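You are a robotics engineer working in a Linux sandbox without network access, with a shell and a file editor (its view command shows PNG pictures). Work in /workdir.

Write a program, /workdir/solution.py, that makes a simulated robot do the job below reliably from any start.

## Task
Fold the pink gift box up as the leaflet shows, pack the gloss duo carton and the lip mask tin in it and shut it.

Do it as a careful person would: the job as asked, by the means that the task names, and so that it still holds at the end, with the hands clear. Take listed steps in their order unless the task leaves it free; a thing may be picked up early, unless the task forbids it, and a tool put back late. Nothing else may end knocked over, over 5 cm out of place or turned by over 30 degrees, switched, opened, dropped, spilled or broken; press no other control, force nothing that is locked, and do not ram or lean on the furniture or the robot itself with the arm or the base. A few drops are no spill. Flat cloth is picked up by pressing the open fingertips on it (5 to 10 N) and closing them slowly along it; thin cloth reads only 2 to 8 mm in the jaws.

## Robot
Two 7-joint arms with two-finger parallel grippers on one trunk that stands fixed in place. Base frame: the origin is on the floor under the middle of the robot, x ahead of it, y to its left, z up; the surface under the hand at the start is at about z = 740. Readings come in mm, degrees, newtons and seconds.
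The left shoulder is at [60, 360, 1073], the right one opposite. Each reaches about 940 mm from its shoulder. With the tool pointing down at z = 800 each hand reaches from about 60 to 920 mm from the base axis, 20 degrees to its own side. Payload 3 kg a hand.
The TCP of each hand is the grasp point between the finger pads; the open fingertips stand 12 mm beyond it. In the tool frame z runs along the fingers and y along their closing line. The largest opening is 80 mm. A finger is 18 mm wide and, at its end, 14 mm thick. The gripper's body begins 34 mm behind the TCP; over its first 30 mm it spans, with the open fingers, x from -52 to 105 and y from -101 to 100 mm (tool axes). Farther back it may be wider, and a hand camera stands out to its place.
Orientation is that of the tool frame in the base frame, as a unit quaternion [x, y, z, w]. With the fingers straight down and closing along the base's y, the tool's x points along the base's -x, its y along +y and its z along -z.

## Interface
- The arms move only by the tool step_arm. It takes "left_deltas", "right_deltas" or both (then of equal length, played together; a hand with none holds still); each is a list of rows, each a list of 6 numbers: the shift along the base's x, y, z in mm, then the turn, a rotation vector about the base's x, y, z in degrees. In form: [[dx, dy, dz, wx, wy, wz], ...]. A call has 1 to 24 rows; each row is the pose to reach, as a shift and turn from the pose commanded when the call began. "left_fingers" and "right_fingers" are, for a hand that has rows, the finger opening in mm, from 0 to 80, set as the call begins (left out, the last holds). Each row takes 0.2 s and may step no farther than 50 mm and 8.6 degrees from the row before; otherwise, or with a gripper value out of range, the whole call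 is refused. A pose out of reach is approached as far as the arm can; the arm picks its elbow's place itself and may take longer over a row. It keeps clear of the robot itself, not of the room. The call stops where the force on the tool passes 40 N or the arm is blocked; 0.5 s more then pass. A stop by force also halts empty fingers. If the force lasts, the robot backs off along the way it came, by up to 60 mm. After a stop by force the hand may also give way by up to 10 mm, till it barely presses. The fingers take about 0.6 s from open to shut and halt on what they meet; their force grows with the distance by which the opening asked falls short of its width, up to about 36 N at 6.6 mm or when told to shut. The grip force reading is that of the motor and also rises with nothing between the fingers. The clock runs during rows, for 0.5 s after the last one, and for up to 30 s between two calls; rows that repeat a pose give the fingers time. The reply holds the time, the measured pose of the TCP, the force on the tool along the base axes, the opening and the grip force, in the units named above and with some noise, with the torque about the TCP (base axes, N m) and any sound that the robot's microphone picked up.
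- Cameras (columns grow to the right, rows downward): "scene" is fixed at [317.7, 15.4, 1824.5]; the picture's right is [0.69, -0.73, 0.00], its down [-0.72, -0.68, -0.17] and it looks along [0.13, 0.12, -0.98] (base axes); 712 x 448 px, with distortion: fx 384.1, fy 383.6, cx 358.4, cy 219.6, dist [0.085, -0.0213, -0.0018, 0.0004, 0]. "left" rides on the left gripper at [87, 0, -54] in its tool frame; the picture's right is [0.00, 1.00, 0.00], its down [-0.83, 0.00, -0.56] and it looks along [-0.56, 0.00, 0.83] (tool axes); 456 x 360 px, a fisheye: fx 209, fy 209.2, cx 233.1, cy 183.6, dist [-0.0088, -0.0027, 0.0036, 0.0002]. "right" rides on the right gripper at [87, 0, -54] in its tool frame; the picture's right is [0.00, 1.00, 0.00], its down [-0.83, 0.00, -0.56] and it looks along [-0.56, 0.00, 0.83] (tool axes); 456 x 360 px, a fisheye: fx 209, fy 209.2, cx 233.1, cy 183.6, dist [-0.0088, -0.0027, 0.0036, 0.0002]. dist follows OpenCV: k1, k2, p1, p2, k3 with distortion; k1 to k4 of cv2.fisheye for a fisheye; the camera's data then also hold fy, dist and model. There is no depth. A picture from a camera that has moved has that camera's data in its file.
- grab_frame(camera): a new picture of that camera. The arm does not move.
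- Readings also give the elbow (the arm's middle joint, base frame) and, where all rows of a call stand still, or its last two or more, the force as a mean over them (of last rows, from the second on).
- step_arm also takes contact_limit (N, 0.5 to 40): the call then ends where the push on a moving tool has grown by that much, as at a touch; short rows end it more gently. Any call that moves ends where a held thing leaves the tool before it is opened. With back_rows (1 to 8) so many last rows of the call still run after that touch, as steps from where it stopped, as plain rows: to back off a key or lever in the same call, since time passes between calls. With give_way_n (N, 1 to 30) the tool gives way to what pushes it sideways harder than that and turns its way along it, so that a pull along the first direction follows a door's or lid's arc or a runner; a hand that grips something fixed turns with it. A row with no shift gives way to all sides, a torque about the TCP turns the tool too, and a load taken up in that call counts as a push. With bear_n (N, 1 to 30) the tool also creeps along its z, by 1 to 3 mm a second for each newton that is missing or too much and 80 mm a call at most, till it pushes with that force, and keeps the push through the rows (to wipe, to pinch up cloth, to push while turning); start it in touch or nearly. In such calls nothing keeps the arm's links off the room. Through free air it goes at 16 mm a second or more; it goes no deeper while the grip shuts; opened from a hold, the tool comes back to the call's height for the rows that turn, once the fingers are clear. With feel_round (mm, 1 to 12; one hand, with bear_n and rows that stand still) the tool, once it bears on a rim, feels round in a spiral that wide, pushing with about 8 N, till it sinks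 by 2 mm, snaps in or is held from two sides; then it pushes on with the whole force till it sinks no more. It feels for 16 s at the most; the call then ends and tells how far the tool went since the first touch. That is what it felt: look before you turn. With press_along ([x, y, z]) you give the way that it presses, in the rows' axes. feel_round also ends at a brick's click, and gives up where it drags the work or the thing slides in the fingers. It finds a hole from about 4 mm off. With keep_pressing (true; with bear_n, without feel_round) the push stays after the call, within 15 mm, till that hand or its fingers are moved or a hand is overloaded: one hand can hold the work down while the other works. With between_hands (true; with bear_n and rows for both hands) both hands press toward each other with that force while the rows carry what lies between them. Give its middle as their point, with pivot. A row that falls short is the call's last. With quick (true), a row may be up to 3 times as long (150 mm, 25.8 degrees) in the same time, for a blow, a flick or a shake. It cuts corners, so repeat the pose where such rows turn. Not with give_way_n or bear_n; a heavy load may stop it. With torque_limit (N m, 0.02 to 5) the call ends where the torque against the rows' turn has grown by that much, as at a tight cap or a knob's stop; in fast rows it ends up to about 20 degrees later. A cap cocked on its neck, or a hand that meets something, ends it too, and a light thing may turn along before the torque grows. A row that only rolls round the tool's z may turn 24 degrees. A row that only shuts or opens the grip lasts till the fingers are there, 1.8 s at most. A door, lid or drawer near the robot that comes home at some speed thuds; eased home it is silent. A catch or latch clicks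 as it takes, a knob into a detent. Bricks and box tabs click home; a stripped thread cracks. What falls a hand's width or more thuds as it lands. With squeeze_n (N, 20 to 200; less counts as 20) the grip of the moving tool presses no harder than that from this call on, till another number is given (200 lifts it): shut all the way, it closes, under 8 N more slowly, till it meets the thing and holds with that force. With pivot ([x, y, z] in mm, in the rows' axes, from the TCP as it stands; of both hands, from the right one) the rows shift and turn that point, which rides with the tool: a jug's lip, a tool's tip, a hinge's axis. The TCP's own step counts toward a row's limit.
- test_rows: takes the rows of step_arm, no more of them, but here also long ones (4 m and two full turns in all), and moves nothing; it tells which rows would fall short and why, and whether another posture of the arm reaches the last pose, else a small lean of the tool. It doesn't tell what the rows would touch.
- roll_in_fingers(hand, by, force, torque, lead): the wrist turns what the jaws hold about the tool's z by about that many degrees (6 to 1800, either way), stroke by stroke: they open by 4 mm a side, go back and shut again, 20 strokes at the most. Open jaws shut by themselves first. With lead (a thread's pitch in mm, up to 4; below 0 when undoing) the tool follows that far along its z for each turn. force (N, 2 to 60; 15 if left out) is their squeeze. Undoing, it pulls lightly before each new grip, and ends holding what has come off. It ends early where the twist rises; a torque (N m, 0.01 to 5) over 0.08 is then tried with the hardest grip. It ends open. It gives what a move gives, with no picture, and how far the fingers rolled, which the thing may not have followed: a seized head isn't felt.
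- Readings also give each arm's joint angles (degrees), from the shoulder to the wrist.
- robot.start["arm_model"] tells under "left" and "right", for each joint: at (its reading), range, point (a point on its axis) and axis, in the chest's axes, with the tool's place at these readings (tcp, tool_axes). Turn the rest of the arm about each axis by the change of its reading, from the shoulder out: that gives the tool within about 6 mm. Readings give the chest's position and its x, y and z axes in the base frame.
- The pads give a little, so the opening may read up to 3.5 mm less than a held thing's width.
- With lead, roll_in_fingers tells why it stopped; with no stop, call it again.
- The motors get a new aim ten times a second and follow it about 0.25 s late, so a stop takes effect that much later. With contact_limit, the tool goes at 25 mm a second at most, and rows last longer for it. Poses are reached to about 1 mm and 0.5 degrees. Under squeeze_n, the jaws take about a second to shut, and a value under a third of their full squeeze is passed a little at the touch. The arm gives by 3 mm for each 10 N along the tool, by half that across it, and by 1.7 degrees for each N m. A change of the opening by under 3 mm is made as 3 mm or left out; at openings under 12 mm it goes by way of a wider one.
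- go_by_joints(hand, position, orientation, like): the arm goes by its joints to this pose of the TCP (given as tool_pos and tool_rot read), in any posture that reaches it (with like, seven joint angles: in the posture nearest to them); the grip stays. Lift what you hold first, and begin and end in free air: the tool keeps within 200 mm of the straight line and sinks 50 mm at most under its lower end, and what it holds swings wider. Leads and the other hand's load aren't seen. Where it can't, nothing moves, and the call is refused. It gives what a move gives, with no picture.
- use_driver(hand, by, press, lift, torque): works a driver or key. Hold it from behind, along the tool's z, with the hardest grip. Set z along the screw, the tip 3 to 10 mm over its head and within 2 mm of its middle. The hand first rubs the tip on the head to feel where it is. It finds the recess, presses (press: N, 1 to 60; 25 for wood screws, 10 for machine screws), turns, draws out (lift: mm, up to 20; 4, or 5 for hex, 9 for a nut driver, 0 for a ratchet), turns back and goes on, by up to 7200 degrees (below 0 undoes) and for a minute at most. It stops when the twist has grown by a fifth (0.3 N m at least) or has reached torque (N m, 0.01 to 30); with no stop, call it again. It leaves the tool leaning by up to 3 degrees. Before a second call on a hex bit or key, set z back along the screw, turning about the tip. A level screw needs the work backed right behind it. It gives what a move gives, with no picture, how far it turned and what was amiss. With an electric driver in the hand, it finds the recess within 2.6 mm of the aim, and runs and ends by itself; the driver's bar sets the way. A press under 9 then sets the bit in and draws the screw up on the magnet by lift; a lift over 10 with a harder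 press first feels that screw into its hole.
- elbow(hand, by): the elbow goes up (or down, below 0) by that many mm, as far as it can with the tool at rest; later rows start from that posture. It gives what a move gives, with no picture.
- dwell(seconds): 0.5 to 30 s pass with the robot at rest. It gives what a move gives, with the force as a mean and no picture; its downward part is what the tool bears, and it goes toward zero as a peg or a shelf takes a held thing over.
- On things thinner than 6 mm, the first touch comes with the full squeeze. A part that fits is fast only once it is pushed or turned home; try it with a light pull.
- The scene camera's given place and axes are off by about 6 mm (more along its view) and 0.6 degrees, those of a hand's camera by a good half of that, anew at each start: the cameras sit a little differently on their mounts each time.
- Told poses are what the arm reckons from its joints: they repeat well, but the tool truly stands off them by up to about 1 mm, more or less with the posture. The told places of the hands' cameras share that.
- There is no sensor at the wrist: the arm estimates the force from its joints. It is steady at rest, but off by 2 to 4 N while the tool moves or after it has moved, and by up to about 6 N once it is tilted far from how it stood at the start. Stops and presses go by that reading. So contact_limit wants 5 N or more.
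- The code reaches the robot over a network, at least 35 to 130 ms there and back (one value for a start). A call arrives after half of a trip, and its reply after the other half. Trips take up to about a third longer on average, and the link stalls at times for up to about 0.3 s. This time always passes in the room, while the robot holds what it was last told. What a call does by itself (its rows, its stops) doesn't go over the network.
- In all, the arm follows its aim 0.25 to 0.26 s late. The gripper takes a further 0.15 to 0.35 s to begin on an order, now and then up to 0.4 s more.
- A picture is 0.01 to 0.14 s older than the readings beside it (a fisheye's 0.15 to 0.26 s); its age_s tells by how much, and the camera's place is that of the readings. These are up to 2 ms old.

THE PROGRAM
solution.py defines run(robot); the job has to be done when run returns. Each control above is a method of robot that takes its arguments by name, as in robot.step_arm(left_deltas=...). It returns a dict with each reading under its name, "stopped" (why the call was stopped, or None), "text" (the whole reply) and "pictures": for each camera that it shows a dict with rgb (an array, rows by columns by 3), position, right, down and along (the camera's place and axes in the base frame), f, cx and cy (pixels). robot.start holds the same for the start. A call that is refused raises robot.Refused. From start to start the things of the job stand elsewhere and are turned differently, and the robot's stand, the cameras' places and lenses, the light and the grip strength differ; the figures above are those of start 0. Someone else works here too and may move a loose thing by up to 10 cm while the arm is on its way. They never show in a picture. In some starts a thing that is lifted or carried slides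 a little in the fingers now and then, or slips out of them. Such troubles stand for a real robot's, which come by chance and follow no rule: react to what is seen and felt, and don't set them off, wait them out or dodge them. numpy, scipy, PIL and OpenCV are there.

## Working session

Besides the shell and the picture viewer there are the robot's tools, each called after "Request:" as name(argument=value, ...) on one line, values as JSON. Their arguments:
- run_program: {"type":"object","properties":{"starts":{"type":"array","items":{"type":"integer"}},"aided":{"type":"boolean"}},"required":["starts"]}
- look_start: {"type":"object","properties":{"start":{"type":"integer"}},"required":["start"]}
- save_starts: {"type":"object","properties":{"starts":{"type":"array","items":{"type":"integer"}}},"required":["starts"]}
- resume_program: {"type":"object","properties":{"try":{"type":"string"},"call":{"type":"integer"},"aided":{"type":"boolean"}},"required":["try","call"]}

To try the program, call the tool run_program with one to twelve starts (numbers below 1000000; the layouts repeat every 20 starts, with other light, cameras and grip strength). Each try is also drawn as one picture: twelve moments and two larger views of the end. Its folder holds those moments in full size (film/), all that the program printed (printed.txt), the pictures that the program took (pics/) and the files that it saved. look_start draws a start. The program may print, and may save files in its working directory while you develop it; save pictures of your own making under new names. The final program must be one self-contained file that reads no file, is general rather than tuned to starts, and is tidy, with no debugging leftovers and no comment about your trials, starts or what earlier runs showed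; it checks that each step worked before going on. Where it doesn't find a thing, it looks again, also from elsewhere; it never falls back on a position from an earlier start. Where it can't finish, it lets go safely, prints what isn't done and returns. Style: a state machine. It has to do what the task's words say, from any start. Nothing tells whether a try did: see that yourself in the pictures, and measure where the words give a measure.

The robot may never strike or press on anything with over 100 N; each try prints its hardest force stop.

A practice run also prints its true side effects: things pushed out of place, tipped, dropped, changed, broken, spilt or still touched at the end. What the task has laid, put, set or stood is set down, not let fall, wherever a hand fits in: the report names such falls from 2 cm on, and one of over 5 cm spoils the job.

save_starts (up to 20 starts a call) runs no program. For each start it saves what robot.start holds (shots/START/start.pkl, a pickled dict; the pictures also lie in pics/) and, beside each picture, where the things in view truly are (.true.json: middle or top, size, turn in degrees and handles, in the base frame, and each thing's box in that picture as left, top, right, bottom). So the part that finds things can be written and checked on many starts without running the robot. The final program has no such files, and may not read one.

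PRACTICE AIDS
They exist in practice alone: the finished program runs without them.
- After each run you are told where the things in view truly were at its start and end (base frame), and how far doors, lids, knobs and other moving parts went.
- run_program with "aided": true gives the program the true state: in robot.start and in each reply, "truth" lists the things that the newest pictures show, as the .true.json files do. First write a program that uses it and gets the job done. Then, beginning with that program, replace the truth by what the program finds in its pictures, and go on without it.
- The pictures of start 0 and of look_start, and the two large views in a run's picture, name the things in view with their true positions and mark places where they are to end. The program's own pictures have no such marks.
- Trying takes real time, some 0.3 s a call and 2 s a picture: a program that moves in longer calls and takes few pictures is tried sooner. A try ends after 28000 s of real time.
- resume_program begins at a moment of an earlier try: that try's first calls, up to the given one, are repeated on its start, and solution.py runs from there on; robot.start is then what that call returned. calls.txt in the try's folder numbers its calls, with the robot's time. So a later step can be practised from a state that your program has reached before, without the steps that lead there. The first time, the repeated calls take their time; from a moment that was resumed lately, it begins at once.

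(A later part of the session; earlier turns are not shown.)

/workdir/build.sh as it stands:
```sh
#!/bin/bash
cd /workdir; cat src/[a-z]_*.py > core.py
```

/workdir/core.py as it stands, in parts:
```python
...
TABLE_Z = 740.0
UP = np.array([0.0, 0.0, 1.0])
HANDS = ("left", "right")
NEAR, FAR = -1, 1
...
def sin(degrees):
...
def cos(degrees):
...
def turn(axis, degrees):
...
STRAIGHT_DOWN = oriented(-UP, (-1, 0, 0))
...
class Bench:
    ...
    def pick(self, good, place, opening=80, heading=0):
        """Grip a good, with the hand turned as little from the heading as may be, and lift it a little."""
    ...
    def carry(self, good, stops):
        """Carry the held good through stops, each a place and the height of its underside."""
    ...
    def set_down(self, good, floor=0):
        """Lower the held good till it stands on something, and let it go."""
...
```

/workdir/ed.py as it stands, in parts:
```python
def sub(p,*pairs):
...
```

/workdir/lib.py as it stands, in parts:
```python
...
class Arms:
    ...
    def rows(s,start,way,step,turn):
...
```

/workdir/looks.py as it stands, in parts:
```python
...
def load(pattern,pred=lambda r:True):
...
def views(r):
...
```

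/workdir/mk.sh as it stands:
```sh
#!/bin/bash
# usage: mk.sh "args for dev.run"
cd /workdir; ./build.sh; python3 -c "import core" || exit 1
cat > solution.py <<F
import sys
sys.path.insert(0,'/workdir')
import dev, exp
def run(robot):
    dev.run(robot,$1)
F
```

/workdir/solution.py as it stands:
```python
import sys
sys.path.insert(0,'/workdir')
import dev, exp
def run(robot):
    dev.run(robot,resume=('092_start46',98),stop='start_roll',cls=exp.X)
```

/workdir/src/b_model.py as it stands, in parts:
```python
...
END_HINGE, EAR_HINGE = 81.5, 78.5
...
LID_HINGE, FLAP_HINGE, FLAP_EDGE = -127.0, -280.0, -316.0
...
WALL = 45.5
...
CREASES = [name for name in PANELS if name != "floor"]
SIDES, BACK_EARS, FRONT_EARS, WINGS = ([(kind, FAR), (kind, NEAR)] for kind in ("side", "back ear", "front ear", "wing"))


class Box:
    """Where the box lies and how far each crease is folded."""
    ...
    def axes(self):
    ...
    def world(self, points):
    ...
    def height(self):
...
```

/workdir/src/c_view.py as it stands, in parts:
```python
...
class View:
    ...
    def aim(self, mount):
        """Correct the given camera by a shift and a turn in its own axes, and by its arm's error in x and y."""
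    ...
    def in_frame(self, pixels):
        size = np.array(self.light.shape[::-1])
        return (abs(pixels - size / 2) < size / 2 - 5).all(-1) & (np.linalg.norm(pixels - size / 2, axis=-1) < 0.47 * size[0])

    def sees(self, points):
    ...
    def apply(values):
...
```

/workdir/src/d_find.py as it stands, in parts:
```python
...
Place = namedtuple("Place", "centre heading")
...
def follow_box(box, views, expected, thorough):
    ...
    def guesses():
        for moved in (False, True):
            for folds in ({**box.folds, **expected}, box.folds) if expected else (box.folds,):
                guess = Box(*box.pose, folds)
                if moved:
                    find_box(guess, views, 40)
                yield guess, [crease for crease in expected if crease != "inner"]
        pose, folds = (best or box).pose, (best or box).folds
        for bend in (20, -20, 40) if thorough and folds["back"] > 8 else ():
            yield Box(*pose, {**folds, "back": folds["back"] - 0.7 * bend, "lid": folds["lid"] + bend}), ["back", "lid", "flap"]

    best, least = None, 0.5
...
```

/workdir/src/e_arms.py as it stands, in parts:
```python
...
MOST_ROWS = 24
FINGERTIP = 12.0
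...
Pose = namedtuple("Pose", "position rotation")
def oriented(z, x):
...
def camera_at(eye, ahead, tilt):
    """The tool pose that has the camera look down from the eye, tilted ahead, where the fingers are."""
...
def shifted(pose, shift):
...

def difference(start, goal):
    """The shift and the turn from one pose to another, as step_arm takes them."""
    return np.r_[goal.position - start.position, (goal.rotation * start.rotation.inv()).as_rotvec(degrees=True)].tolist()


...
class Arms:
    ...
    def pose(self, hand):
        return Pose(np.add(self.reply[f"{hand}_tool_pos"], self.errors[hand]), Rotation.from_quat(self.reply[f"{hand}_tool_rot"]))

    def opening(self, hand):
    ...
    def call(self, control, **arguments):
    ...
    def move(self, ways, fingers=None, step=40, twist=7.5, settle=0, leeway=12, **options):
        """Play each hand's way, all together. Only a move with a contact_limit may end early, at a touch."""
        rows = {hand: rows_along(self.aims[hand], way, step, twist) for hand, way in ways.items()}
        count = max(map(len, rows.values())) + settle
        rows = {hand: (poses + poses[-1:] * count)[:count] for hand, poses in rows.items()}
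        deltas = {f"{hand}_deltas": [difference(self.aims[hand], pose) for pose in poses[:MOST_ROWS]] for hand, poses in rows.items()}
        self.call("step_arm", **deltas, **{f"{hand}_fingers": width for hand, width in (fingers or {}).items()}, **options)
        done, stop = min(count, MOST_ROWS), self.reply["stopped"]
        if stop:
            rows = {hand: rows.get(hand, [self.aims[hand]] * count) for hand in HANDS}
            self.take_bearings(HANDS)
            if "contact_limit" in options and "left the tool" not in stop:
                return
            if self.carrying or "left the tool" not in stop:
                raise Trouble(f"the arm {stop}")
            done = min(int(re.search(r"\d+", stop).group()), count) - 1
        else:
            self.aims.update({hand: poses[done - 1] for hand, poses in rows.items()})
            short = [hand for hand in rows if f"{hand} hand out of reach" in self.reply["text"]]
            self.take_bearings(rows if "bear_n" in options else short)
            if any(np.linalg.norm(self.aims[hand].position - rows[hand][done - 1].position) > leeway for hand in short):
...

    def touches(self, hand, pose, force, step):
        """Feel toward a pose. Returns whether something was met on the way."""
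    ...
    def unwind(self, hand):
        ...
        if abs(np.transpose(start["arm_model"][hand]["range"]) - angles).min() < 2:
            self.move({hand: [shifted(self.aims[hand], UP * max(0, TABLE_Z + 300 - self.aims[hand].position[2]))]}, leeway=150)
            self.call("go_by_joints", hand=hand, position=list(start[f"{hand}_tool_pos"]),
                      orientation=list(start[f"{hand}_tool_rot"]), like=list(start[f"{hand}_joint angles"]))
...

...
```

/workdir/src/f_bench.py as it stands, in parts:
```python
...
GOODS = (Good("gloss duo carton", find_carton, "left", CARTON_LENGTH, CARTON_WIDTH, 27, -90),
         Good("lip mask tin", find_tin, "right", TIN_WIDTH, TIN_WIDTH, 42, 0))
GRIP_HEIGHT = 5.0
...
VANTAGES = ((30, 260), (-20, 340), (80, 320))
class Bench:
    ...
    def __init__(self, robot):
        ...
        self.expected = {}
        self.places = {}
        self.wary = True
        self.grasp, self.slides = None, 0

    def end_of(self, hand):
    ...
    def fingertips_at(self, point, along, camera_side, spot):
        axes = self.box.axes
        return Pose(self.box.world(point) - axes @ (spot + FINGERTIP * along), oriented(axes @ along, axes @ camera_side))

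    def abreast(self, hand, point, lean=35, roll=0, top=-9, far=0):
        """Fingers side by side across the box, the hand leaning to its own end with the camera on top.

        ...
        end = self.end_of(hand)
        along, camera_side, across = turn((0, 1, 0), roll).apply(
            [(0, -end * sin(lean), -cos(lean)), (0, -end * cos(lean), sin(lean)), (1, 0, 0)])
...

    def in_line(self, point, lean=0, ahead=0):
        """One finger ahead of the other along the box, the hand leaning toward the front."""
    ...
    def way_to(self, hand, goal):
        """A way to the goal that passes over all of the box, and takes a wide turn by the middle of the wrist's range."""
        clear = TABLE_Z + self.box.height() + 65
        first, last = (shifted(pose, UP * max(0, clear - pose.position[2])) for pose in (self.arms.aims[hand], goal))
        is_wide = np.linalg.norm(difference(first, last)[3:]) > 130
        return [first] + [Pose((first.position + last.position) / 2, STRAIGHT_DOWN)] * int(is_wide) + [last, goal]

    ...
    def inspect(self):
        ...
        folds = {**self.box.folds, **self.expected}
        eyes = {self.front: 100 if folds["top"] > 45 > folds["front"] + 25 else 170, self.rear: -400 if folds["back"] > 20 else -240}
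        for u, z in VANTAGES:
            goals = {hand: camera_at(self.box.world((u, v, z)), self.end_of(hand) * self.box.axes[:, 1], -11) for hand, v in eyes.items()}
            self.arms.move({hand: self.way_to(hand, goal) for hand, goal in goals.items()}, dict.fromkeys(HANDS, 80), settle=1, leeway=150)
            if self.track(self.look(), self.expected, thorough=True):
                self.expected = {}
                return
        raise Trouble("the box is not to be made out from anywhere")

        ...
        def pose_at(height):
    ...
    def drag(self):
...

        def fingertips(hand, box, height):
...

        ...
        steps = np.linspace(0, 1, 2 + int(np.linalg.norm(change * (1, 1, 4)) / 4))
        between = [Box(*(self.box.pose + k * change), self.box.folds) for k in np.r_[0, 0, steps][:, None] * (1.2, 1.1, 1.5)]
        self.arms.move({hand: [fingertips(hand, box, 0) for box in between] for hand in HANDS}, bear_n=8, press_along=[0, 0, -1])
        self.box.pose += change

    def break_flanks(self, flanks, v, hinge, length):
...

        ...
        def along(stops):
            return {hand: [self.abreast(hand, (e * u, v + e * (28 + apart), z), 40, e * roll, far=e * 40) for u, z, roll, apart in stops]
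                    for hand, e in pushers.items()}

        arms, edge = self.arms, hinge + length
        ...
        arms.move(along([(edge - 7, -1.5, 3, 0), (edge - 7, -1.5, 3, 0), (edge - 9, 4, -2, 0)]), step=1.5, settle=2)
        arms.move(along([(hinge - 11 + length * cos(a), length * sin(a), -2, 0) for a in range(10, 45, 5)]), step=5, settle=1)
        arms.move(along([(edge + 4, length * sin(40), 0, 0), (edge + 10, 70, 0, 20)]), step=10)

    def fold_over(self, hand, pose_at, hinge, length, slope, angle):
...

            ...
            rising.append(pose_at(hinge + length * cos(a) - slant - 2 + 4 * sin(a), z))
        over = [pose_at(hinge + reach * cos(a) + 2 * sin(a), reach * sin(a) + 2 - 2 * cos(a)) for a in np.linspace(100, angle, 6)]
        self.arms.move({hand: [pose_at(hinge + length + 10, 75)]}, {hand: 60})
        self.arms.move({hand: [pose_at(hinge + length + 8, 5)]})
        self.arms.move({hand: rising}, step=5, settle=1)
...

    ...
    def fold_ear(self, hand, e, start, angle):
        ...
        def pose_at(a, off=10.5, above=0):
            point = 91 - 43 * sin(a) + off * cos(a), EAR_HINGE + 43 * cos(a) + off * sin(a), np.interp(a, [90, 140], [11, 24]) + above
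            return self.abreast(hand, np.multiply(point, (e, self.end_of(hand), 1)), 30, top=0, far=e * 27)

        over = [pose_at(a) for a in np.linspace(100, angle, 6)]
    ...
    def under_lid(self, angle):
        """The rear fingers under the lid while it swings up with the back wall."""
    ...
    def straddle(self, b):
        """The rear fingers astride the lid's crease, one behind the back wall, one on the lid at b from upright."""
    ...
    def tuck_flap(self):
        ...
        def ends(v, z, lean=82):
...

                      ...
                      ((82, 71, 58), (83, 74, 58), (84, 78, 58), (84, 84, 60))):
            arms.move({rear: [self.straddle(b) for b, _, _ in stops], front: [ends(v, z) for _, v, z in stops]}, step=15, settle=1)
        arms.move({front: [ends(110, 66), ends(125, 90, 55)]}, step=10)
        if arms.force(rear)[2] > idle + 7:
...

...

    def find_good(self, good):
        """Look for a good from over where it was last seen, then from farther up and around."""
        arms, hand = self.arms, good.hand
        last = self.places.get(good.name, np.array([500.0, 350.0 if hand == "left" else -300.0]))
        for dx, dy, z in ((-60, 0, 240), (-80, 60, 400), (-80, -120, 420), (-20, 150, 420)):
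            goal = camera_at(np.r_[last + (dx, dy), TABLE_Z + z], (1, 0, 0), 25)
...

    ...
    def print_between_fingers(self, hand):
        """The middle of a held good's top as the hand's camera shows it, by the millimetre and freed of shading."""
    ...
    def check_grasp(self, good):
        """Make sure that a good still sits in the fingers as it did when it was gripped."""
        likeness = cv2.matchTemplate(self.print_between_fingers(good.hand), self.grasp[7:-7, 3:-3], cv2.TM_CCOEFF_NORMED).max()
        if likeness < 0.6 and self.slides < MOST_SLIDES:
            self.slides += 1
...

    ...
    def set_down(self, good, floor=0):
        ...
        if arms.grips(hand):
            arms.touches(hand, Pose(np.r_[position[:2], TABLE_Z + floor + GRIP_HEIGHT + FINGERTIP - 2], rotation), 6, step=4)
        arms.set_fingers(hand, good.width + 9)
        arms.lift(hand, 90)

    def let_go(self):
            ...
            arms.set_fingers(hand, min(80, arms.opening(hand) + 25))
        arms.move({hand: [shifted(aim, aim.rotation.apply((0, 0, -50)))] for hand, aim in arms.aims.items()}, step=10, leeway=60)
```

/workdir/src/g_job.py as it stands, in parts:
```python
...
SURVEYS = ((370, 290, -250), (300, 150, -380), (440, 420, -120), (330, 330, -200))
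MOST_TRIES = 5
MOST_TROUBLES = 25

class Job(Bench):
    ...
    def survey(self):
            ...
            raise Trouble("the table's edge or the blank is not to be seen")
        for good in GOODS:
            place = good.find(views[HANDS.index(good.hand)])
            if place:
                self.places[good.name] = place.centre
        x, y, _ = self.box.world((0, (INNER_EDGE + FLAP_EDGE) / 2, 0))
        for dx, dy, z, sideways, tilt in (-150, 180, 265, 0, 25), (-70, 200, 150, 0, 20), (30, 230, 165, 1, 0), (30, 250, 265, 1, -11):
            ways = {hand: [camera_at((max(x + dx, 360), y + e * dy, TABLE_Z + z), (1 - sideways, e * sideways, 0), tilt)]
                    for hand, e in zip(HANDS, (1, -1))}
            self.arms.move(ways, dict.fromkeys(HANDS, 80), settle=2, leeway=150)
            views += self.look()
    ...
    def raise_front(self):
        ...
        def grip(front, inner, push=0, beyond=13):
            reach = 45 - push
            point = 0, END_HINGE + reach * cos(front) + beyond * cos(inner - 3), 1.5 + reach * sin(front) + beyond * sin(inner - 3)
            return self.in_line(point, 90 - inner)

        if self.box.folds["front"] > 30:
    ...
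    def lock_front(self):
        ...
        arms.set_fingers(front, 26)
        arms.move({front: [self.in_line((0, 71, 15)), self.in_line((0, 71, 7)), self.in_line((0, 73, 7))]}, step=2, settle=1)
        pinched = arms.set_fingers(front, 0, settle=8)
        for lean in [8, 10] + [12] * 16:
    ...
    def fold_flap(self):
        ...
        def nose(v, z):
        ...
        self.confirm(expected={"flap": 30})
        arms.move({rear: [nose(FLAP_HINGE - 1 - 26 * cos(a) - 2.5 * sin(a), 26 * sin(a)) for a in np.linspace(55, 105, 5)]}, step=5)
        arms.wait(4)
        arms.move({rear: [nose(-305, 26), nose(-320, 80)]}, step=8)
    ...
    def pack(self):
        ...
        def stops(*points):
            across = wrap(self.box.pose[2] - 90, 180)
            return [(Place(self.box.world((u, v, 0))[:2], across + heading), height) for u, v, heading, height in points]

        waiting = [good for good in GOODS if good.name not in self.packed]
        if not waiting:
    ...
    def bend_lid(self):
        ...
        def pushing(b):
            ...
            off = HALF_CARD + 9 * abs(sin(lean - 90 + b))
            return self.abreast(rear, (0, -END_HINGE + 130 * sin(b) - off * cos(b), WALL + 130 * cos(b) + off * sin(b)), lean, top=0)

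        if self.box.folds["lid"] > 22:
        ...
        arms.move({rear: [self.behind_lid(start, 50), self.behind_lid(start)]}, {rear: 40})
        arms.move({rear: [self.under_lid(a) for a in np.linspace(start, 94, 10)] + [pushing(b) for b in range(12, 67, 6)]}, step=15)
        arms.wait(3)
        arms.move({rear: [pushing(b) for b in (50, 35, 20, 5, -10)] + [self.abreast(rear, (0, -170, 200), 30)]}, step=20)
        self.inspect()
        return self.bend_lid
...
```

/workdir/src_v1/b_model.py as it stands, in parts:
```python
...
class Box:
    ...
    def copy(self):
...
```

```bash
cd /workdir; cat ed.py; cp -r src tmp/src_before_tidy; awk 'length>120 {print FILENAME":"FNR": "length}' src/*.py; python3 - <<'E'
import pickle
s=pickle.load(open('shots/0/start.pkl','rb'))
for h in('left','right'): print(h,s['arm_model'][h]['range'])
E
```

```text
def sub(p,*pairs):
    s=open(p).read()
    for a,b in pairs:
        assert s.count(a)==1,(p,a,s.count(a))
        s=s.replace(a,b)
    open(p,'w').write(s)
src/b_model.py:69: 121
src/c_view.py:48: 126
src/d_find.py:46: 128
src/e_arms.py:32: 121
src/e_arms.py:57: 130
src/e_arms.py:87: 134
src/e_arms.py:88: 123
src/e_arms.py:123: 127
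src/f_bench.py:32: 122
src/f_bench.py:49: 122
src/f_bench.py:79: 133
src/f_bench.py:81: 138
src/f_bench.py:82: 139
src/f_bench.py:132: 125
src/f_bench.py:133: 129
src/f_bench.py:141: 137
src/f_bench.py:152: 126
src/f_bench.py:164: 130
src/f_bench.py:182: 134
src/f_bench.py:280: 131
src/f_bench.py:339: 127
src/f_bench.py:360: 125
src/f_bench.py:372: 129
src/g_job.py:50: 135
src/g_job.py:51: 121
src/g_job.py:178: 131
src/g_job.py:215: 125
src/g_job.py:268: 132
src/g_job.py:292: 121
src/g_job.py:326: 133
src/g_job.py:334: 132
src/g_job.py:336: 121
left [[-164.0, 164.0], [-99.0, 99.0], [-164.0, 164.0], [6.0, 174.0], [-164.0, 164.0], [-33.0, 179.0], [-209.0, 119.0]]
right [[-164.0, 164.0], [-99.0, 99.0], [-164.0, 164.0], [6.0, 174.0], [-164.0, 164.0], [-33.0, 179.0], [-209.0, 119.0]]
```

```bash
cd /workdir; cat > /tmp/e1.py <<'E'
from ed import sub
sub('src/b_model.py',
('''SIDES, BACK_EARS, FRONT_EARS, WINGS = ([(kind, FAR), (kind, NEAR)] for kind in ("side", "back ear", "front ear", "wing"))
''','''SIDES, BACK_EARS, FRONT_EARS, WINGS = ([(kind, FAR), (kind, NEAR)]
                                       for kind in ("side", "back ear", "front ear", "wing"))
'''))
sub('src/c_view.py',
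('''        return (abs(pixels - size / 2) < size / 2 - 5).all(-1) & (np.linalg.norm(pixels - size / 2, axis=-1) < 0.47 * size[0])
''','''        offsets = abs(pixels - size / 2)
        return (offsets < size / 2 - 5).all(-1) & (np.linalg.norm(offsets, axis=-1) < 0.47 * size[0])
'''))
sub('src/d_find.py',
('''            yield Box(*pose, {**folds, "back": folds["back"] - 0.7 * bend, "lid": folds["lid"] + bend}), ["back", "lid", "flap"]
''','''            bent = {"back": folds["back"] - 0.7 * bend, "lid": folds["lid"] + bend}
            yield Box(*pose, {**folds, **bent}), ["back", "lid", "flap"]
'''))
sub('src/e_arms.py',
('''    return np.r_[goal.position - start.position, (goal.rotation * start.rotation.inv()).as_rotvec(degrees=True)].tolist()
''','''    spin = (goal.rotation * start.rotation.inv()).as_rotvec(degrees=True)
    return np.r_[goal.position - start.position, spin].tolist()
'''),
('''        return Pose(np.add(self.reply[f"{hand}_tool_pos"], self.errors[hand]), Rotation.from_quat(self.reply[f"{hand}_tool_rot"]))
''','''        position = np.add(self.reply[f"{hand}_tool_pos"], self.errors[hand])
        return Pose(position, Rotation.from_quat(self.reply[f"{hand}_tool_rot"]))
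'''),
('''        deltas = {f"{hand}_deltas": [difference(self.aims[hand], pose) for pose in poses[:MOST_ROWS]] for hand, poses in rows.items()}
        self.call("step_arm", **deltas, **{f"{hand}_fingers": width for hand, width in (fingers or {}).items()}, **options)
''','''        deltas = {f"{hand}_deltas": [difference(self.aims[hand], pose) for pose in poses[:MOST_ROWS]]
                  for hand, poses in rows.items()}
        openings = {f"{hand}_fingers": opening for hand, opening in (fingers or {}).items()}
        self.call("step_arm", **deltas, **openings, **options)
'''),
('''            self.move({hand: [shifted(self.aims[hand], UP * max(0, TABLE_Z + 300 - self.aims[hand].position[2]))]}, leeway=150)
''','''            self.move({hand: [raised_to(self.aims[hand], 300)]}, leeway=150)
'''),
('''def difference(start, goal):''','''def raised_to(pose, height):
    """The pose, lifted if need be to this height over the table."""
    return shifted(pose, UP * max(0, TABLE_Z + height - pose.position[2]))


def difference(start, goal):'''))
sub('src/f_bench.py',
('''        along, camera_side, across = turn((0, 1, 0), roll).apply(''','''        along, camera_side, across = turn((0, 1, 0), roll).apply('''),
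('''        return Pose(self.box.world(point) - axes @ (spot + FINGERTIP * along), oriented(axes @ along, axes @ camera_side))
''','''        position = self.box.world(point) - axes @ (spot + FINGERTIP * along)
        return Pose(position, oriented(axes @ along, axes @ camera_side))
'''),
('''        """A way to the goal that passes over all of the box, and takes a wide turn by the middle of the wrist's range."""
        clear = TABLE_Z + self.box.height() + 65
        first, last = (shifted(pose, UP * max(0, clear - pose.position[2])) for pose in (self.arms.aims[hand], goal))
''','''        """A way to the goal that passes over the box, and takes a wide turn by the middle of the wrist's range."""
        first, last = (raised_to(pose, self.box.height() + 65) for pose in (self.arms.aims[hand], goal))
'''),
('''        eyes = {self.front: 100 if folds["top"] > 45 > folds["front"] + 25 else 170, self.rear: -400 if folds["back"] > 20 else -240}
        for u, z in VANTAGES:
            goals = {hand: camera_at(self.box.world((u, v, z)), self.end_of(hand) * self.box.axes[:, 1], -11) for hand, v in eyes.items()}
            self.arms.move({hand: self.way_to(hand, goal) for hand, goal in goals.items()}, dict.fromkeys(HANDS, 80), settle=1, leeway=150)
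''','''        eyes = {self.front: 100 if folds["top"] > 45 > folds["front"] + 25 else 170,
                self.rear: -400 if folds["back"] > 20 else -240}
        for u, z in VANTAGES:
            goals = {hand: camera_at(self.box.world((u, v, z)), self.end_of(hand) * self.box.axes[:, 1], -11)
                     for hand, v in eyes.items()}
            ways = {hand: self.way_to(hand, goal) for hand, goal in goals.items()}
            self.arms.move(ways, dict.fromkeys(HANDS, 80), settle=1, leeway=150)
'''),
('''        between = [Box(*(self.box.pose + k * change), self.box.folds) for k in np.r_[0, 0, steps][:, None] * (1.2, 1.1, 1.5)]
        self.arms.move({hand: [fingertips(hand, box, 0) for box in between] for hand in HANDS}, bear_n=8, press_along=[0, 0, -1])
''','''        between = [Box(*(self.box.pose + k * change * (1.2, 1.1, 1.5)), self.box.folds) for k in (0, 0, *steps)]
        ways = {hand: [fingertips(hand, box, 0) for box in between] for hand in HANDS}
        self.arms.move(ways, bear_n=8, press_along=[0, 0, -1])
'''),
('''            return {hand: [self.abreast(hand, (e * u, v + e * (28 + apart), z), 40, e * roll, far=e * 40) for u, z, roll, apart in stops]
                    for hand, e in pushers.items()}
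''','''            return {hand: [self.abreast(hand, (e * u, v + e * (28 + apart), z), 40, e * roll, far=e * 40)
                           for u, z, roll, apart in stops] for hand, e in pushers.items()}
'''),
('''        arms.move(along([(hinge - 11 + length * cos(a), length * sin(a), -2, 0) for a in range(10, 45, 5)]), step=5, settle=1)
''','''        arc = [(hinge - 11 + length * cos(a), length * sin(a), -2, 0) for a in range(10, 45, 5)]
        arms.move(along(arc), step=5, settle=1)
'''),
('''        over = [pose_at(hinge + reach * cos(a) + 2 * sin(a), reach * sin(a) + 2 - 2 * cos(a)) for a in np.linspace(100, angle, 6)]
''','''        over = [pose_at(hinge + reach * cos(a) + 2 * sin(a), reach * sin(a) + 2 - 2 * cos(a))
                for a in np.linspace(100, angle, 6)]
'''),
('''            point = 91 - 43 * sin(a) + off * cos(a), EAR_HINGE + 43 * cos(a) + off * sin(a), np.interp(a, [90, 140], [11, 24]) + above
            return self.abreast(hand, np.multiply(point, (e, self.end_of(hand), 1)), 30, top=0, far=e * 27)
''','''            u, v = 91 - 43 * sin(a) + off * cos(a), EAR_HINGE + 43 * cos(a) + off * sin(a)
            z = np.interp(a, [90, 140], [11, 24]) + above
            return self.abreast(hand, (e * u, self.end_of(hand) * v, z), 30, top=0, far=e * 27)
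'''),
('''            arms.move({rear: [self.straddle(b) for b, _, _ in stops], front: [ends(v, z) for _, v, z in stops]}, step=15, settle=1)
''','''            ways = {rear: [self.straddle(b) for b, _, _ in stops], front: [ends(v, z) for _, v, z in stops]}
            arms.move(ways, step=15, settle=1)
'''),
('''        likeness = cv2.matchTemplate(self.print_between_fingers(good.hand), self.grasp[7:-7, 3:-3], cv2.TM_CCOEFF_NORMED).max()
''','''        now, then = self.print_between_fingers(good.hand), self.grasp[7:-7, 3:-3]
        likeness = cv2.matchTemplate(now, then, cv2.TM_CCOEFF_NORMED).max()
'''),
('''            arms.touches(hand, Pose(np.r_[position[:2], TABLE_Z + floor + GRIP_HEIGHT + FINGERTIP - 2], rotation), 6, step=4)
''','''            lowest = TABLE_Z + floor + GRIP_HEIGHT + FINGERTIP - 2
            arms.touches(hand, Pose(np.r_[position[:2], lowest], rotation), 6, step=4)
'''),
('''        arms.move({hand: [shifted(aim, aim.rotation.apply((0, 0, -50)))] for hand, aim in arms.aims.items()}, step=10, leeway=60)''',
'''        ways = {hand: [shifted(aim, aim.rotation.apply((0, 0, -50)))] for hand, aim in arms.aims.items()}
        arms.move(ways, step=10, leeway=60)'''),
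('''        self.places = {}
''','''        self.goods, self.places = GOODS, {}
'''),
('''        last = self.places.get(good.name, np.array([500.0, 350.0 if hand == "left" else -300.0]))
''','''        last = self.places.get(good.name, np.array([500.0, 330.0 if hand == "left" else -330.0]))
'''),
('''    def find_good(self, good):''','''    def share_goods(self, views):
        """Note where the goods lie, and give each to the hand on its side."""
        for good in GOODS:
            found = list(filter(None, map(good.find, views)))
            if found:
                self.places[good.name] = np.mean([place.centre for place in found], 0)
        first, second = (self.places.get(good.name, (0, 0))[1] for good in GOODS)
        swapped = [good._replace(hand=hand, heading=-good.heading) for good, hand in zip(GOODS, HANDS[::-1])]
        self.goods = GOODS if first >= second else swapped

    def find_good(self, good):'''),
)
sub('src/g_job.py',
('''        for good in GOODS:
            place = good.find(views[HANDS.index(good.hand)])
            if place:
                self.places[good.name] = place.centre
''','''        self.share_goods(views)
'''),
('''        for dx, dy, z, sideways, tilt in (-150, 180, 265, 0, 25), (-70, 200, 150, 0, 20), (30, 230, 165, 1, 0), (30, 250, 265, 1, -11):
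            ways = {hand: [camera_at((max(x + dx, 360), y + e * dy, TABLE_Z + z), (1 - sideways, e * sideways, 0), tilt)]
                    for hand, e in zip(HANDS, (1, -1))}
''','''        for (dx, dy, z), (ahead, aside), tilt in ROUND_THE_BLANK:
            ways = {hand: [camera_at((max(x + dx, 360), y + e * dy, TABLE_Z + z), (ahead, e * aside, 0), tilt)]
                    for hand, e in zip(HANDS, (1, -1))}
'''),
('''MOST_TRIES = 5
''','''ROUND_THE_BLANK = (((-150, 180, 265), (1, 0), 25), ((-70, 200, 150), (1, 0), 20),
                   ((30, 230, 165), (0, 1), 0), ((30, 250, 265), (0, 1), -11))
MOST_TRIES = 5
'''),
('''        for good in GOODS:
            place = self.find_good(good)''','''        for good in self.goods:
            place = self.find_good(good)'''),
('''[good for good in GOODS if good.name not in''','''[good for good in self.goods if good.name not in'''),
('''            point = 0, END_HINGE + reach * cos(front) + beyond * cos(inner - 3), 1.5 + reach * sin(front) + beyond * sin(inner - 3)
            return self.in_line(point, 90 - inner)
''','''            v = END_HINGE + reach * cos(front) + beyond * cos(inner - 3)
            z = 1.5 + reach * sin(front) + beyond * sin(inner - 3)
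            return self.in_line((0, v, z), 90 - inner)
'''),
('''        arms.move({front: [self.in_line((0, 71, 15)), self.in_line((0, 71, 7)), self.in_line((0, 73, 7))]}, step=2, settle=1)
''','''        arms.move({front: [self.in_line((0, v, z)) for v, z in ((71, 15), (71, 7), (73, 7))]}, step=2, settle=1)
'''),
('''        arms.move({rear: [nose(FLAP_HINGE - 1 - 26 * cos(a) - 2.5 * sin(a), 26 * sin(a)) for a in np.linspace(55, 105, 5)]}, step=5)
''','''        arc = [nose(FLAP_HINGE - 1 - 26 * cos(a) - 2.5 * sin(a), 26 * sin(a)) for a in np.linspace(55, 105, 5)]
        arms.move({rear: arc}, step=5)
'''),
('''            return [(Place(self.box.world((u, v, 0))[:2], across + heading), height) for u, v, heading, height in points]
''','''            return [(Place(self.box.world((u, v, 0))[:2], across + heading), z) for u, v, heading, z in points]
'''),
('''            return self.abreast(rear, (0, -END_HINGE + 130 * sin(b) - off * cos(b), WALL + 130 * cos(b) + off * sin(b)), lean, top=0)
''','''            v, z = -END_HINGE + 130 * sin(b) - off * cos(b), WALL + 130 * cos(b) + off * sin(b)
            return self.abreast(rear, (0, v, z), lean, top=0)
'''),
('''        arms.move({rear: [self.under_lid(a) for a in np.linspace(start, 94, 10)] + [pushing(b) for b in range(12, 67, 6)]}, step=15)
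''','''        swing = [self.under_lid(a) for a in np.linspace(start, 94, 10)]
        arms.move({rear: swing + [pushing(b) for b in range(12, 67, 6)]}, step=15)
'''),
('''        arms.move({rear: [pushing(b) for b in (50, 35, 20, 5, -10)] + [self.abreast(rear, (0, -170, 200), 30)]}, step=20)
''','''        way_back = [pushing(b) for b in (50, 35, 20, 5, -10)]
        arms.move({rear: way_back + [self.abreast(rear, (0, -170, 200), 30)]}, step=20)
'''))
E
./py /tmp/e1.py; ./build.sh; awk 'length>120 {print FILENAME":"FNR": "length}' src/*.py; python3 -c "import core"; python3 /tmp/u.py; ls runs | tail -5; ls runs/092*/ | head -30
```

```text
094_start46
095_start46
096_start46
097_start46
098_start46
runs/092_start33/:
calls.txt
film
film.png
joints.pkl
log.txt
looks.pkl
pics
printed.txt
solution.py
states.pkl

runs/092_start34/:
calls.txt
film
film.png
joints.pkl
log.txt
looks.pkl
pics
printed.txt
solution.py
states.pkl

runs/092_start37/:
calls.txt
film
film.png
joints.pkl
log.txt
```

```bash
cd /workdir; cat > exp.py <<'E'
import dev, numpy as np, pickle
from core import *
class Swap(dev.Dev):
    swapped=False
    def park(self,hand):
        e=1 if hand=='left' else -1
        self.arms.move({hand:self.way_to(hand,Pose(np.array([520.,e*520,1000]),STRAIGHT_DOWN))},leeway=150)
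    def hop(self,good,hand,xy,heading,h,floor):
        good=good._replace(hand=hand)
        self.pick(good,self.find_good(good)); p=self.arms.pose(hand).position[:2]
        self.carry(good,[(Place(p,0),h),(Place(np.array(xy,float),heading),h),(Place(np.array(xy,float),heading),14)]); self.set_down(good,floor); self.park(hand)
    def clear_goods(self):
        if self.swapped: return super().clear_goods()
        self.swapped=True
        carton,tin=self.goods; a,b=self.places[carton.name].copy(),self.places[tin.name].copy(); x=self.box.pose[0]
        self.park('right')
        self.hop(carton,'left',(x,-50),0,14,2.6)
        self.hop(tin,'right',(x,110),0,40,2.6)
        self.hop(carton,'right',(b[0],b[1]-20),25,14,0)
        self.hop(tin,'left',a,0,14,0)
        self.places={}; self.tries.clear(); self.station=None
        return self.survey
E
./mk.sh "echo=False,cls=exp.Swap"
```

```text
(no output)
```

Request:
run_program(starts=[20,26], aided=true)

```text
start 20: the program ran to its end; ended at 763 s after 453 calls; force stops 0; side effects: none; picture: runs/099_start20/film.png
truly, at the start (base frame, mm): pink gift box middle [541.0, 71.0, 741.0], turned 180.0 degrees; gloss duo carton middle [520.0, 392.0, 749.0], turned 58.0 degrees; pink gift box inside top [541.0, 70.0, 743.0], turned 180.0 degrees; lip mask tin middle [532.0, -317.0, 749.0], turned -88.0 degrees; pink gift box lid flap middle [541.0, -226.0, 741.0], turned to 0.0 degrees (shut 90.0, open 0.0); pink gift box inner wall middle [541.0, 227.0, 741.0], turned to 0.0 degrees (shut 90.0, open 0.0); pink gift box lid middle [541.0, -132.0, 741.0], turned to 0.0 degrees (shut 90.0, open 0.0); pink gift box left lid wing middle [645.0, -135.0, 741.0], turned to 0.0 degrees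 (shut 90.0, open 0.0); pink gift box wall top middle [541.0, 202.0, 741.0], turned to -0.0 degrees (shut 90.0, open 0.0); pink gift box left front ear middle [655.0, 178.0, 741.0], turned to -0.0 degrees (shut 90.0, open 0.0); pink gift box front wall middle [541.0, 176.0, 741.0], turned to -0.0 degrees (shut 90.0, open 0.0); pink gift box right lid wing middle [436.0, -135.0, 741.0], turned to 0.0 degrees (shut 90.0, open 0.0); pink gift box back wall middle [541.0, -33.0, 741.0], turned to -0.0 degrees (shut 90.0, open 0.0); pink gift box right front ear middle [427.0, 178.0, 741.0], turned to -0.0 degrees (shut 90.0, open 0.0); pink gift box left back ear middle [655.0, -32.0, 741.0], turned to 0.0 degrees (shut 90.0, open 0.0); pink gift box left side middle [655.0, 71.0, 741.0], turned to 0.0 degrees (shut 90.0, open 0.0)
truly, at the end (base frame, mm): pink gift box inside top [579.0, 174.0, 743.0], turned -179.0 degrees; pink gift box wall top middle [578.0, 254.0, 786.0], turned to 94.9 degrees (shut 90.0, open 0.0); pink gift box front wall middle [577.0, 258.0, 764.0], turned to 89.4 degrees (shut 90.0, open 0.0); pink gift box inner wall middle [578.0, 251.0, 764.0], turned to 84.1 degrees (shut 90.0, open 0.0); pink gift box lid flap middle [578.0, 246.0, 765.0], turned to 85.6 degrees (shut 90.0, open 0.0); pink gift box lid middle [579.0, 169.0, 785.0], turned to 93.9 degrees (shut 90.0, open 0.0); pink gift box left side middle [670.0, 177.0, 764.0], turned to 89.8 degrees (shut 90.0, open 0.0); pink gift box right lid wing middle [492.0, 170.0, 768.0], turned to 90.4 degrees (shut 90.0, open 0.0); pink gift box right side middle [487.0, 175.0, 764.0], turned to 89.8 degrees (shut 90.0, open 0.0); pink gift box back wall middle [580.0, 93.0, 764.0], turned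 to 87.3 degrees (shut 90.0, open 0.0); dishtowel middle [774.0, 676.0, 759.0], its own corners [[747.0, 761.0, 743.0], [668.0, 603.0, 743.0], [862.0, 585.0, 743.0], [810.0, 812.0, 743.0]], 31% lying open; gift box leaflet middle [922.0, 109.0, 873.0], turned -103.0 degrees
truly, parts that move: pink gift box lid flap turns from 90 (shut) to 0 (open) degrees: 0 at the start, 0 to 100.6 on the way, 85.6 at the end; pink gift box inner wall turns from 90 (shut) to 0 (open) degrees: 0 at the start, -2.8 to 108.9 on the way, 84.1 at the end; pink gift box lid turns from 90 (shut) to 0 (open) degrees: 0 at the start, -0.5 to 93.9 on the way, 93.9 at the end; pink gift box left lid wing turns from 90 (shut) to 0 (open) degrees: 0 at the start, 0 to 164 on the way, 94.5 at the end; pink gift box wall top turns from 90 (shut) to 0 (open) degrees: -0 at the start, -0 to 135.3 on the way, 94.9 at the end; pink gift box left front ear turns from 90 (shut) to 0 (open) degrees: -0 at the start, -15.3 to 147.6 on the way, 89.6 at the end; pink gift box front wall turns from 90 (shut) to 0 (open) degrees: -0 at the start, -0.1 to 90.6 on the way, 89.4 at the end; pink gift box right lid wing turns from 90 (shut) to 0 (open) degrees: 0 at the start, 0 to 157 on the way, 90.4 at the end
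Trouble at 'survey': the gloss duo carton is not between the fingers
DONE 453

start 26: the program ran to its end; ended at 904 s after 523 calls; force stops 0; side effects: none; picture: runs/099_start26/film.png
truly, at the start (base frame, mm): pink gift box middle [612.0, -70.0, 741.0], turned 28.0 degrees; gloss duo carton middle [612.0, 358.0, 749.0], turned 161.0 degrees; pink gift box inside top [611.0, -69.0, 743.0], turned 28.0 degrees; lip mask tin middle [535.0, -373.0, 749.0], turned -109.0 degrees; pink gift box left front ear middle [563.0, -219.0, 741.0], turned to -0.0 degrees (shut 90.0, open 0.0); pink gift box lid middle [516.0, 108.0, 741.0], turned to 0.0 degrees (shut 90.0, open 0.0); pink gift box lid flap middle [471.0, 192.0, 741.0], turned to 0.0 degrees (shut 90.0, open 0.0); pink gift box inner wall middle [686.0, -207.0, 741.0], turned to 0.0 degrees (shut 90.0, open 0.0); pink gift box right lid wing middle [606.0, 161.0, 741.0], turned to 0.0 degrees (shut 90.0, open 0.0); pink gift box wall top middle [674.0, -185.0, 741.0], turned to -0.0 degrees (shut 90.0, open 0.0); pink gift box left lid wing middle [423.0, 62.0, 741.0], turned to 0.0 degrees (shut 90.0, open 0.0); pink gift box front wall middle [662.0, -162.0, 741.0], turned to -0.0 degrees (shut 90.0, open 0.0); pink gift box back wall middle [563.0, 21.0, 741.0], turned to -0.0 degrees (shut 90.0, open 0.0); pink gift box left side middle [512.0, -125.0, 741.0], turned to 0.0 degrees (shut 90.0, open 0.0); pink gift box right back ear middle [663.0, 75.0, 741.0], turned to 0.0 degrees (shut 90.0, open 0.0); pink gift box left back ear middle [463.0, -33.0, 741.0], turned to 0.0 degrees (shut 90.0, open 0.0)
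truly, at the end (base frame, mm): pink gift box inside top [574.0, -172.0, 743.0], turned 0.0 degrees; pink gift box wall top middle [574.0, -252.0, 786.0], turned to 94.9 degrees (shut 90.0, open 0.0); pink gift box front wall middle [574.0, -255.0, 764.0], turned to 89.4 degrees (shut 90.0, open 0.0); pink gift box inner wall middle [574.0, -248.0, 764.0], turned to 84.2 degrees (shut 90.0, open 0.0); pink gift box lid flap middle [574.0, -244.0, 763.0], turned to 85.0 degrees (shut 90.0, open 0.0); pink gift box lid middle [574.0, -166.0, 784.0], turned to 94.6 degrees (shut 90.0, open 0.0); pink gift box right side middle [666.0, -173.0, 764.0], turned to 89.8 degrees (shut 90.0, open 0.0); pink gift box left lid wing middle [488.0, -169.0, 767.0], turned to 91.1 degrees (shut 90.0, open 0.0); pink gift box left side middle [483.0, -174.0, 764.0], turned to 89.8 degrees (shut 90.0, open 0.0); pink gift box back wall middle [574.0, -91.0, 764.0], turned to 87.3 degrees (shut 90.0, open 0.0); gift box leaflet middle [901.0, 99.0, 873.0], turned -95.0 degrees; dishtowel middle [774.0, 626.0, 759.0], its own corners [[747.0, 711.0, 743.0], [667.0, 553.0, 743.0], [862.0, 535.0, 743.0], [810.0, 762.0, 743.0]], 31% lying open
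truly, parts that move: pink gift box left front ear turns from 90 (shut) to 0 (open) degrees: -0 at the start, -22.7 to 151.1 on the way, 89.6 at the end; pink gift box lid turns from 90 (shut) to 0 (open) degrees: 0 at the start, -0.5 to 94.6 on the way, 94.6 at the end; pink gift box lid flap turns from 90 (shut) to 0 (open) degrees: 0 at the start, 0 to 98.8 on the way, 85 at the end; pink gift box inner wall turns from 90 (shut) to 0 (open) degrees: 0 at the start, -3.7 to 108.8 on the way, 84.2 at the end; pink gift box right lid wing turns from 90 (shut) to 0 (open) degrees: 0 at the start, 0 to 165.3 on the way, 96 at the end; pink gift box wall top turns from 90 (shut) to 0 (open) degrees: -0 at the start, -0 to 136.3 on the way, 94.9 at the end; pink gift box left lid wing turns from 90 (shut) to 0 (open) degrees: 0 at the start, 0 to 157.9 on the way, 91.1 at the end; pink gift box front wall turns from 90 (shut) to 0 (open) degrees: -0 at the start, -0.1 to 90.6 on the way, 89.4 at the end
Trouble at 'clear_goods': the fingers do not pass round the gloss duo carton
DONE 523
```

```bash
cd /workdir; cat runs/099_start20/log.txt | head -60; echo; cat runs/099_start26/log.txt
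```

```text
[0] t=0 survey (0,0,90)
[15] t=15 clear_goods (541,70,90)
!! 23 clear_goods: the gloss duo carton is not between the fingers [10, 1015]
     23 F (-21,319,5) (1,0,1) w0 g16 L (-20,-589,248) (-1,-1,0) w80 g0
[23] t=37 recover (541,70,90)
[27] t=44 survey (541,70,90)
[42] t=60 clear_goods (541,70,90)
[64] t=97 move_box (541,71,90)
  73 err[-1.  -1.3 -0.1] moved 6 
[73] t=108 start_sides (524,33,89)
  84 err[-0.3 -0.6 -0.2] moved 11 sn=15/17 sf=17/20
[84] t=124 fold_sides (531,35,90)
  110 err[-0.1 -0.9 -0.4] moved 1 sn=84/83 sf=82/82
[110] t=169 fold_back_ears (531,35,90)
  136 err[-0.3 -0.4 -0.3] moved 1 sn=84/84 ben=83/85 sf=83/82 bef=85/86
[136] t=218 fold_front_ears (531,36,90)
  162 err[ 0.4 -0.7 -0.3] moved 1 sn=84/84 fen=90/86 sf=83/82 fef=89/85
[162] t=266 start_roll (531,35,90)
  180 err[ 0.1 -0.2 -0.2] moved 3 F=1/0 T=15/16 I=3/2
[180] t=294 crease_roll (532,32,90)
  199 err[-0.1 -0.1 -0.2] moved 0 F=4/1 T=75/78 I=4/5
[199] t=323 raise_front (532,32,90)
  219 err[ 0.1 -0.8 -0.3] moved 2 F=44/44 T=61/62
[219] t=357 lock_front (533,30,90)
   # 236 ['stopped in row 9 (left hand): the held thing left the toolasured o']
   # 249 ['heard: click, click']
  254 err[-0.2 -1.  -0.1] moved 0 F=91/89 T=93/80 I=97/99 sn=89/89 sf=90/89
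[254] t=421 move_box (533,30,90)
[265] t=441 start_wings (520,168,90)
  276 err[ 0.1 -0.4 -0.4] moved 3 wn=17/16 wf=20/24
[276] t=459 fold_wings (517,169,91)
  303 err[ 0.1 -1.  -0.1] moved 2 wn=91/91 wf=96/95
[303] t=504 fold_flap (517,169,91)
  321 err[-4.  -2.   1.1] moved 9 P=32/30
  327 err[-0.4 -0.9  0.2] moved 5 P=53/52
[327] t=545 move_box (521,179,90)
[338] t=562 start_back (576,169,90)
  354 err[-0.  -1.4  0.2] moved 3 B=27/27 P=51/53
[354] t=599 pack (577,168,90)
  368 GRASP glo 0.96 [-1 -1] [-1.2 -0.   7.5]
  397 GRASP lip 0.88 [0 0] [-0.9  1.3  7. ]
[411] t=686 bend_lid (578,168,90)
  426 err[-0.4 -1.1  0.1] moved 1 T=83/94 I=96/85 B=49/90 L=34/36
[426] t=714 shut_lid (578,168,90)
  453 err[ 0.7  0.1 -0.4] moved 4 T=83/95 I=96/84 B=87/87 L=93/94 P=65/86

[0] t=0 survey (0,0,90)
[15] t=16 clear_goods (612,-70,-61)
[80] t=135 survey (612,-70,-61)
[95] t=151 clear_goods (612,-70,-61)
!! 101 clear_goods: the fingers do not pass round the gloss duo carton [1141, 1013]
     101 F (-227,244,19) (2,0,1) w80 g0 L (153,-287,157) (-1,1,2) w80 g0
[101] t=166 recover (612,-70,-61)
[105] t=172 clear_goods (612,-70,-61)
[125] t=204 move_box (612,-69,-61)
  135 err[-0.2  1.  -0.1] moved 31  2s
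  144 err[-0.4  0.7  0.6] moved 10 
[153] t=244 start_sides (523,-31,-89)
  164 err[-0.3  0.8  0.4] moved 7 sn=15/17 sf=17/21
[164] t=261 fold_sides (526,-33,-91)
  190 err[0.1 1.1 0.5] moved 0 sn=84/84 sf=82/82
[190] t=308 fold_back_ears (526,-33,-91)
  215 err[-0.5  0.5  0.4] moved 1 sn=85/84 ben=91/85 sf=83/82 bef=83/85
[215] t=357 fold_front_ears (526,-33,-91)
  241 err[0.3 0.5 0.3] moved 1 sn=85/84 fen=86/87 sf=83/82 fef=89/84
[241] t=406 start_roll (526,-34,-91)
  260 err[-0.5  0.5  0.3] moved 3 F=0/0 T=15/16 I=3/2
[260] t=436 crease_roll (528,-31,-91)
  278 err[-0.3  0.8  0.3] moved 0 F=3/1 T=76/78 I=4/4
[278] t=466 raise_front (528,-30,-91)
  298 err[-0.3  0.4  0.4] moved 2 F=44/45 T=62/64
[298] t=500 lock_front (529,-29,-91)
   # 313 ['stopped in row 1 (right hand): the held thing left the toolasured ']
   # 322 ['heard: click, click']
  326 err[-0.6  0.9  0.5] moved 1 F=87/89 T=74/82 I=97/96 sn=89/89 sf=89/89
[326] t=553 move_box (528,-28,-91)
[337] t=573 start_wings (520,-168,-90)
  348 err[-0.2  1.4  0.7] moved 3 wn=17/14 wf=24/26
[348] t=592 fold_wings (517,-170,-90)
  374 err[-0.2  0.9  0.5] moved 4 wn=92/91 wf=96/96
[374] t=637 fold_flap (515,-171,-92)
  392 err[-2.7  1.9 -0.3] moved 8 P=31/29
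  398 err[0.3 1.6 0.4] moved 3 P=53/53
[398] t=681 move_box (517,-180,-91)
[409] t=698 start_back (575,-169,-90)
  425 err[0.3 0.8 0.4] moved 2 B=27/27 P=51/52
[425] t=736 pack (574,-167,-90)
  438 GRASP glo 0.93 [-1  0] [-1.6  0.8  7.1]
  467 GRASP lip 0.91 [0 0] [-2.6 -0.1  6.9]
[481] t=824 bend_lid (574,-167,-90)
  496 err[0.2 0.3 0.4] moved 1 T=83/94 I=96/85 B=50/90 L=34/35
[496] t=852 shut_lid (575,-168,-90)
  523 err[ 0.5 -0.9  0.5] moved 4 T=83/95 I=96/84 B=88/87 L=93/95 P=66/85
```

```bash
cd /workdir; cat > /tmp/g.py <<'E'
import pickle,sys
for r,lo,hi in (('099_start20',15,60),('099_start26',75,125)):
    L=pickle.load(open(f'/workdir/runs/{r}/looks.pkl','rb'))
    for l in L:
        if lo<=l['n']<=hi: print(r,l['n'],[v[0] for v in l['views']],{k[:3]:(v['centre'],v['yaw']) for k,v in l['goods'].items() if v})
E
./py /tmp/g.py
```

```text
099_start20 15 ['left', 'right'] {'glo': ([520.0, 392.0, 749.0], 58.0), 'lip': ([532.0, -317.0, 749.0], -88.0)}
099_start20 18 ['left'] {'glo': ([520.0, 392.0, 749.0], 58.0), 'lip': ([532.0, -317.0, 749.0], -88.0)}
099_start20 20 ['left'] {'glo': ([520.0, 392.0, 749.0], 58.0), 'lip': ([532.0, -317.0, 749.0], -88.0)}
099_start20 27 ['left', 'right'] {'glo': ([533.0, 478.0, 749.0], 56.0), 'lip': ([532.0, -317.0, 749.0], -88.0)}
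099_start20 30 ['left', 'right'] {'glo': ([533.0, 478.0, 749.0], 56.0), 'lip': ([532.0, -317.0, 749.0], -88.0)}
099_start20 33 ['left', 'right'] {'glo': ([533.0, 478.0, 749.0], 56.0), 'lip': ([532.0, -317.0, 749.0], -88.0)}
099_start20 36 ['left', 'right'] {'glo': ([533.0, 478.0, 749.0], 56.0), 'lip': ([532.0, -317.0, 749.0], -88.0)}
099_start20 39 ['left', 'right'] {'glo': ([533.0, 478.0, 749.0], 56.0), 'lip': ([532.0, -317.0, 749.0], -88.0)}
099_start20 42 ['left', 'right'] {'glo': ([533.0, 478.0, 749.0], 56.0), 'lip': ([532.0, -317.0, 749.0], -88.0)}
099_start20 44 ['left'] {'glo': ([533.0, 478.0, 749.0], 56.0), 'lip': ([532.0, -317.0, 749.0], -88.0)}
099_start20 46 ['right'] {'glo': ([533.0, 478.0, 749.0], 56.0), 'lip': ([532.0, -317.0, 749.0], -88.0)}
099_start20 48 ['right'] {'glo': ([533.0, 478.0, 749.0], 56.0), 'lip': ([532.0, -317.0, 749.0], -88.0)}
099_start20 52 ['right'] {'glo': ([533.0, 478.0, 749.0], 56.0), 'lip': ([532.0, -318.0, 750.0], -88.0)}
099_start20 59 ['left'] {'glo': ([533.0, 478.0, 749.0], 56.0), 'lip': ([537.0, -345.0, 749.0], -88.0)}
099_start26 83 ['left', 'right'] {'glo': ([530.0, -394.0, 749.0], -155.0), 'lip': ([610.0, 369.0, 749.0], -109.0)}
099_start26 86 ['left', 'right'] {'glo': ([530.0, -394.0, 749.0], -155.0), 'lip': ([610.0, 369.0, 749.0], -109.0)}
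099_start26 89 ['left', 'right'] {'glo': ([530.0, -394.0, 749.0], -155.0), 'lip': ([610.0, 369.0, 749.0], -109.0)}
099_start26 92 ['left', 'right'] {'glo': ([530.0, -394.0, 749.0], -155.0), 'lip': ([610.0, 369.0, 749.0], -109.0)}
099_start26 95 ['left', 'right'] {'glo': ([530.0, -394.0, 749.0], -155.0), 'lip': ([610.0, 369.0, 749.0], -109.0)}
099_start26 97 ['right'] {'glo': ([530.0, -394.0, 749.0], -155.0), 'lip': ([610.0, 369.0, 749.0], -109.0)}
099_start26 99 ['right'] {'glo': ([530.0, -394.0, 749.0], -155.0), 'lip': ([610.0, 369.0, 749.0], -109.0)}
099_start26 105 ['left', 'right'] {'glo': ([501.0, -342.0, 749.0], -155.0), 'lip': ([610.0, 369.0, 749.0], -109.0)}
099_start26 107 ['right'] {'glo': ([501.0, -342.0, 749.0], -155.0), 'lip': ([610.0, 369.0, 749.0], -109.0)}
099_start26 109 ['right'] {'glo': ([501.0, -342.0, 749.0], -155.0), 'lip': ([610.0, 369.0, 749.0], -109.0)}
099_start26 113 ['right'] {'glo': ([500.0, -341.0, 750.0], -155.0), 'lip': ([610.0, 369.0, 749.0], -109.0)}
099_start26 120 ['right'] {'glo': ([534.0, -404.0, 749.0], 180.0), 'lip': ([610.0, 369.0, 749.0], -109.0)}
099_start26 122 ['left'] {'glo': ([534.0, -404.0, 749.0], 180.0), 'lip': ([610.0, 369.0, 749.0], -109.0)}
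099_start26 125 ['left', 'right'] {'glo': ([534.0, -404.0, 749.0], 180.0), 'lip': ([610.0, 369.0, 749.0], -109.0)}
```

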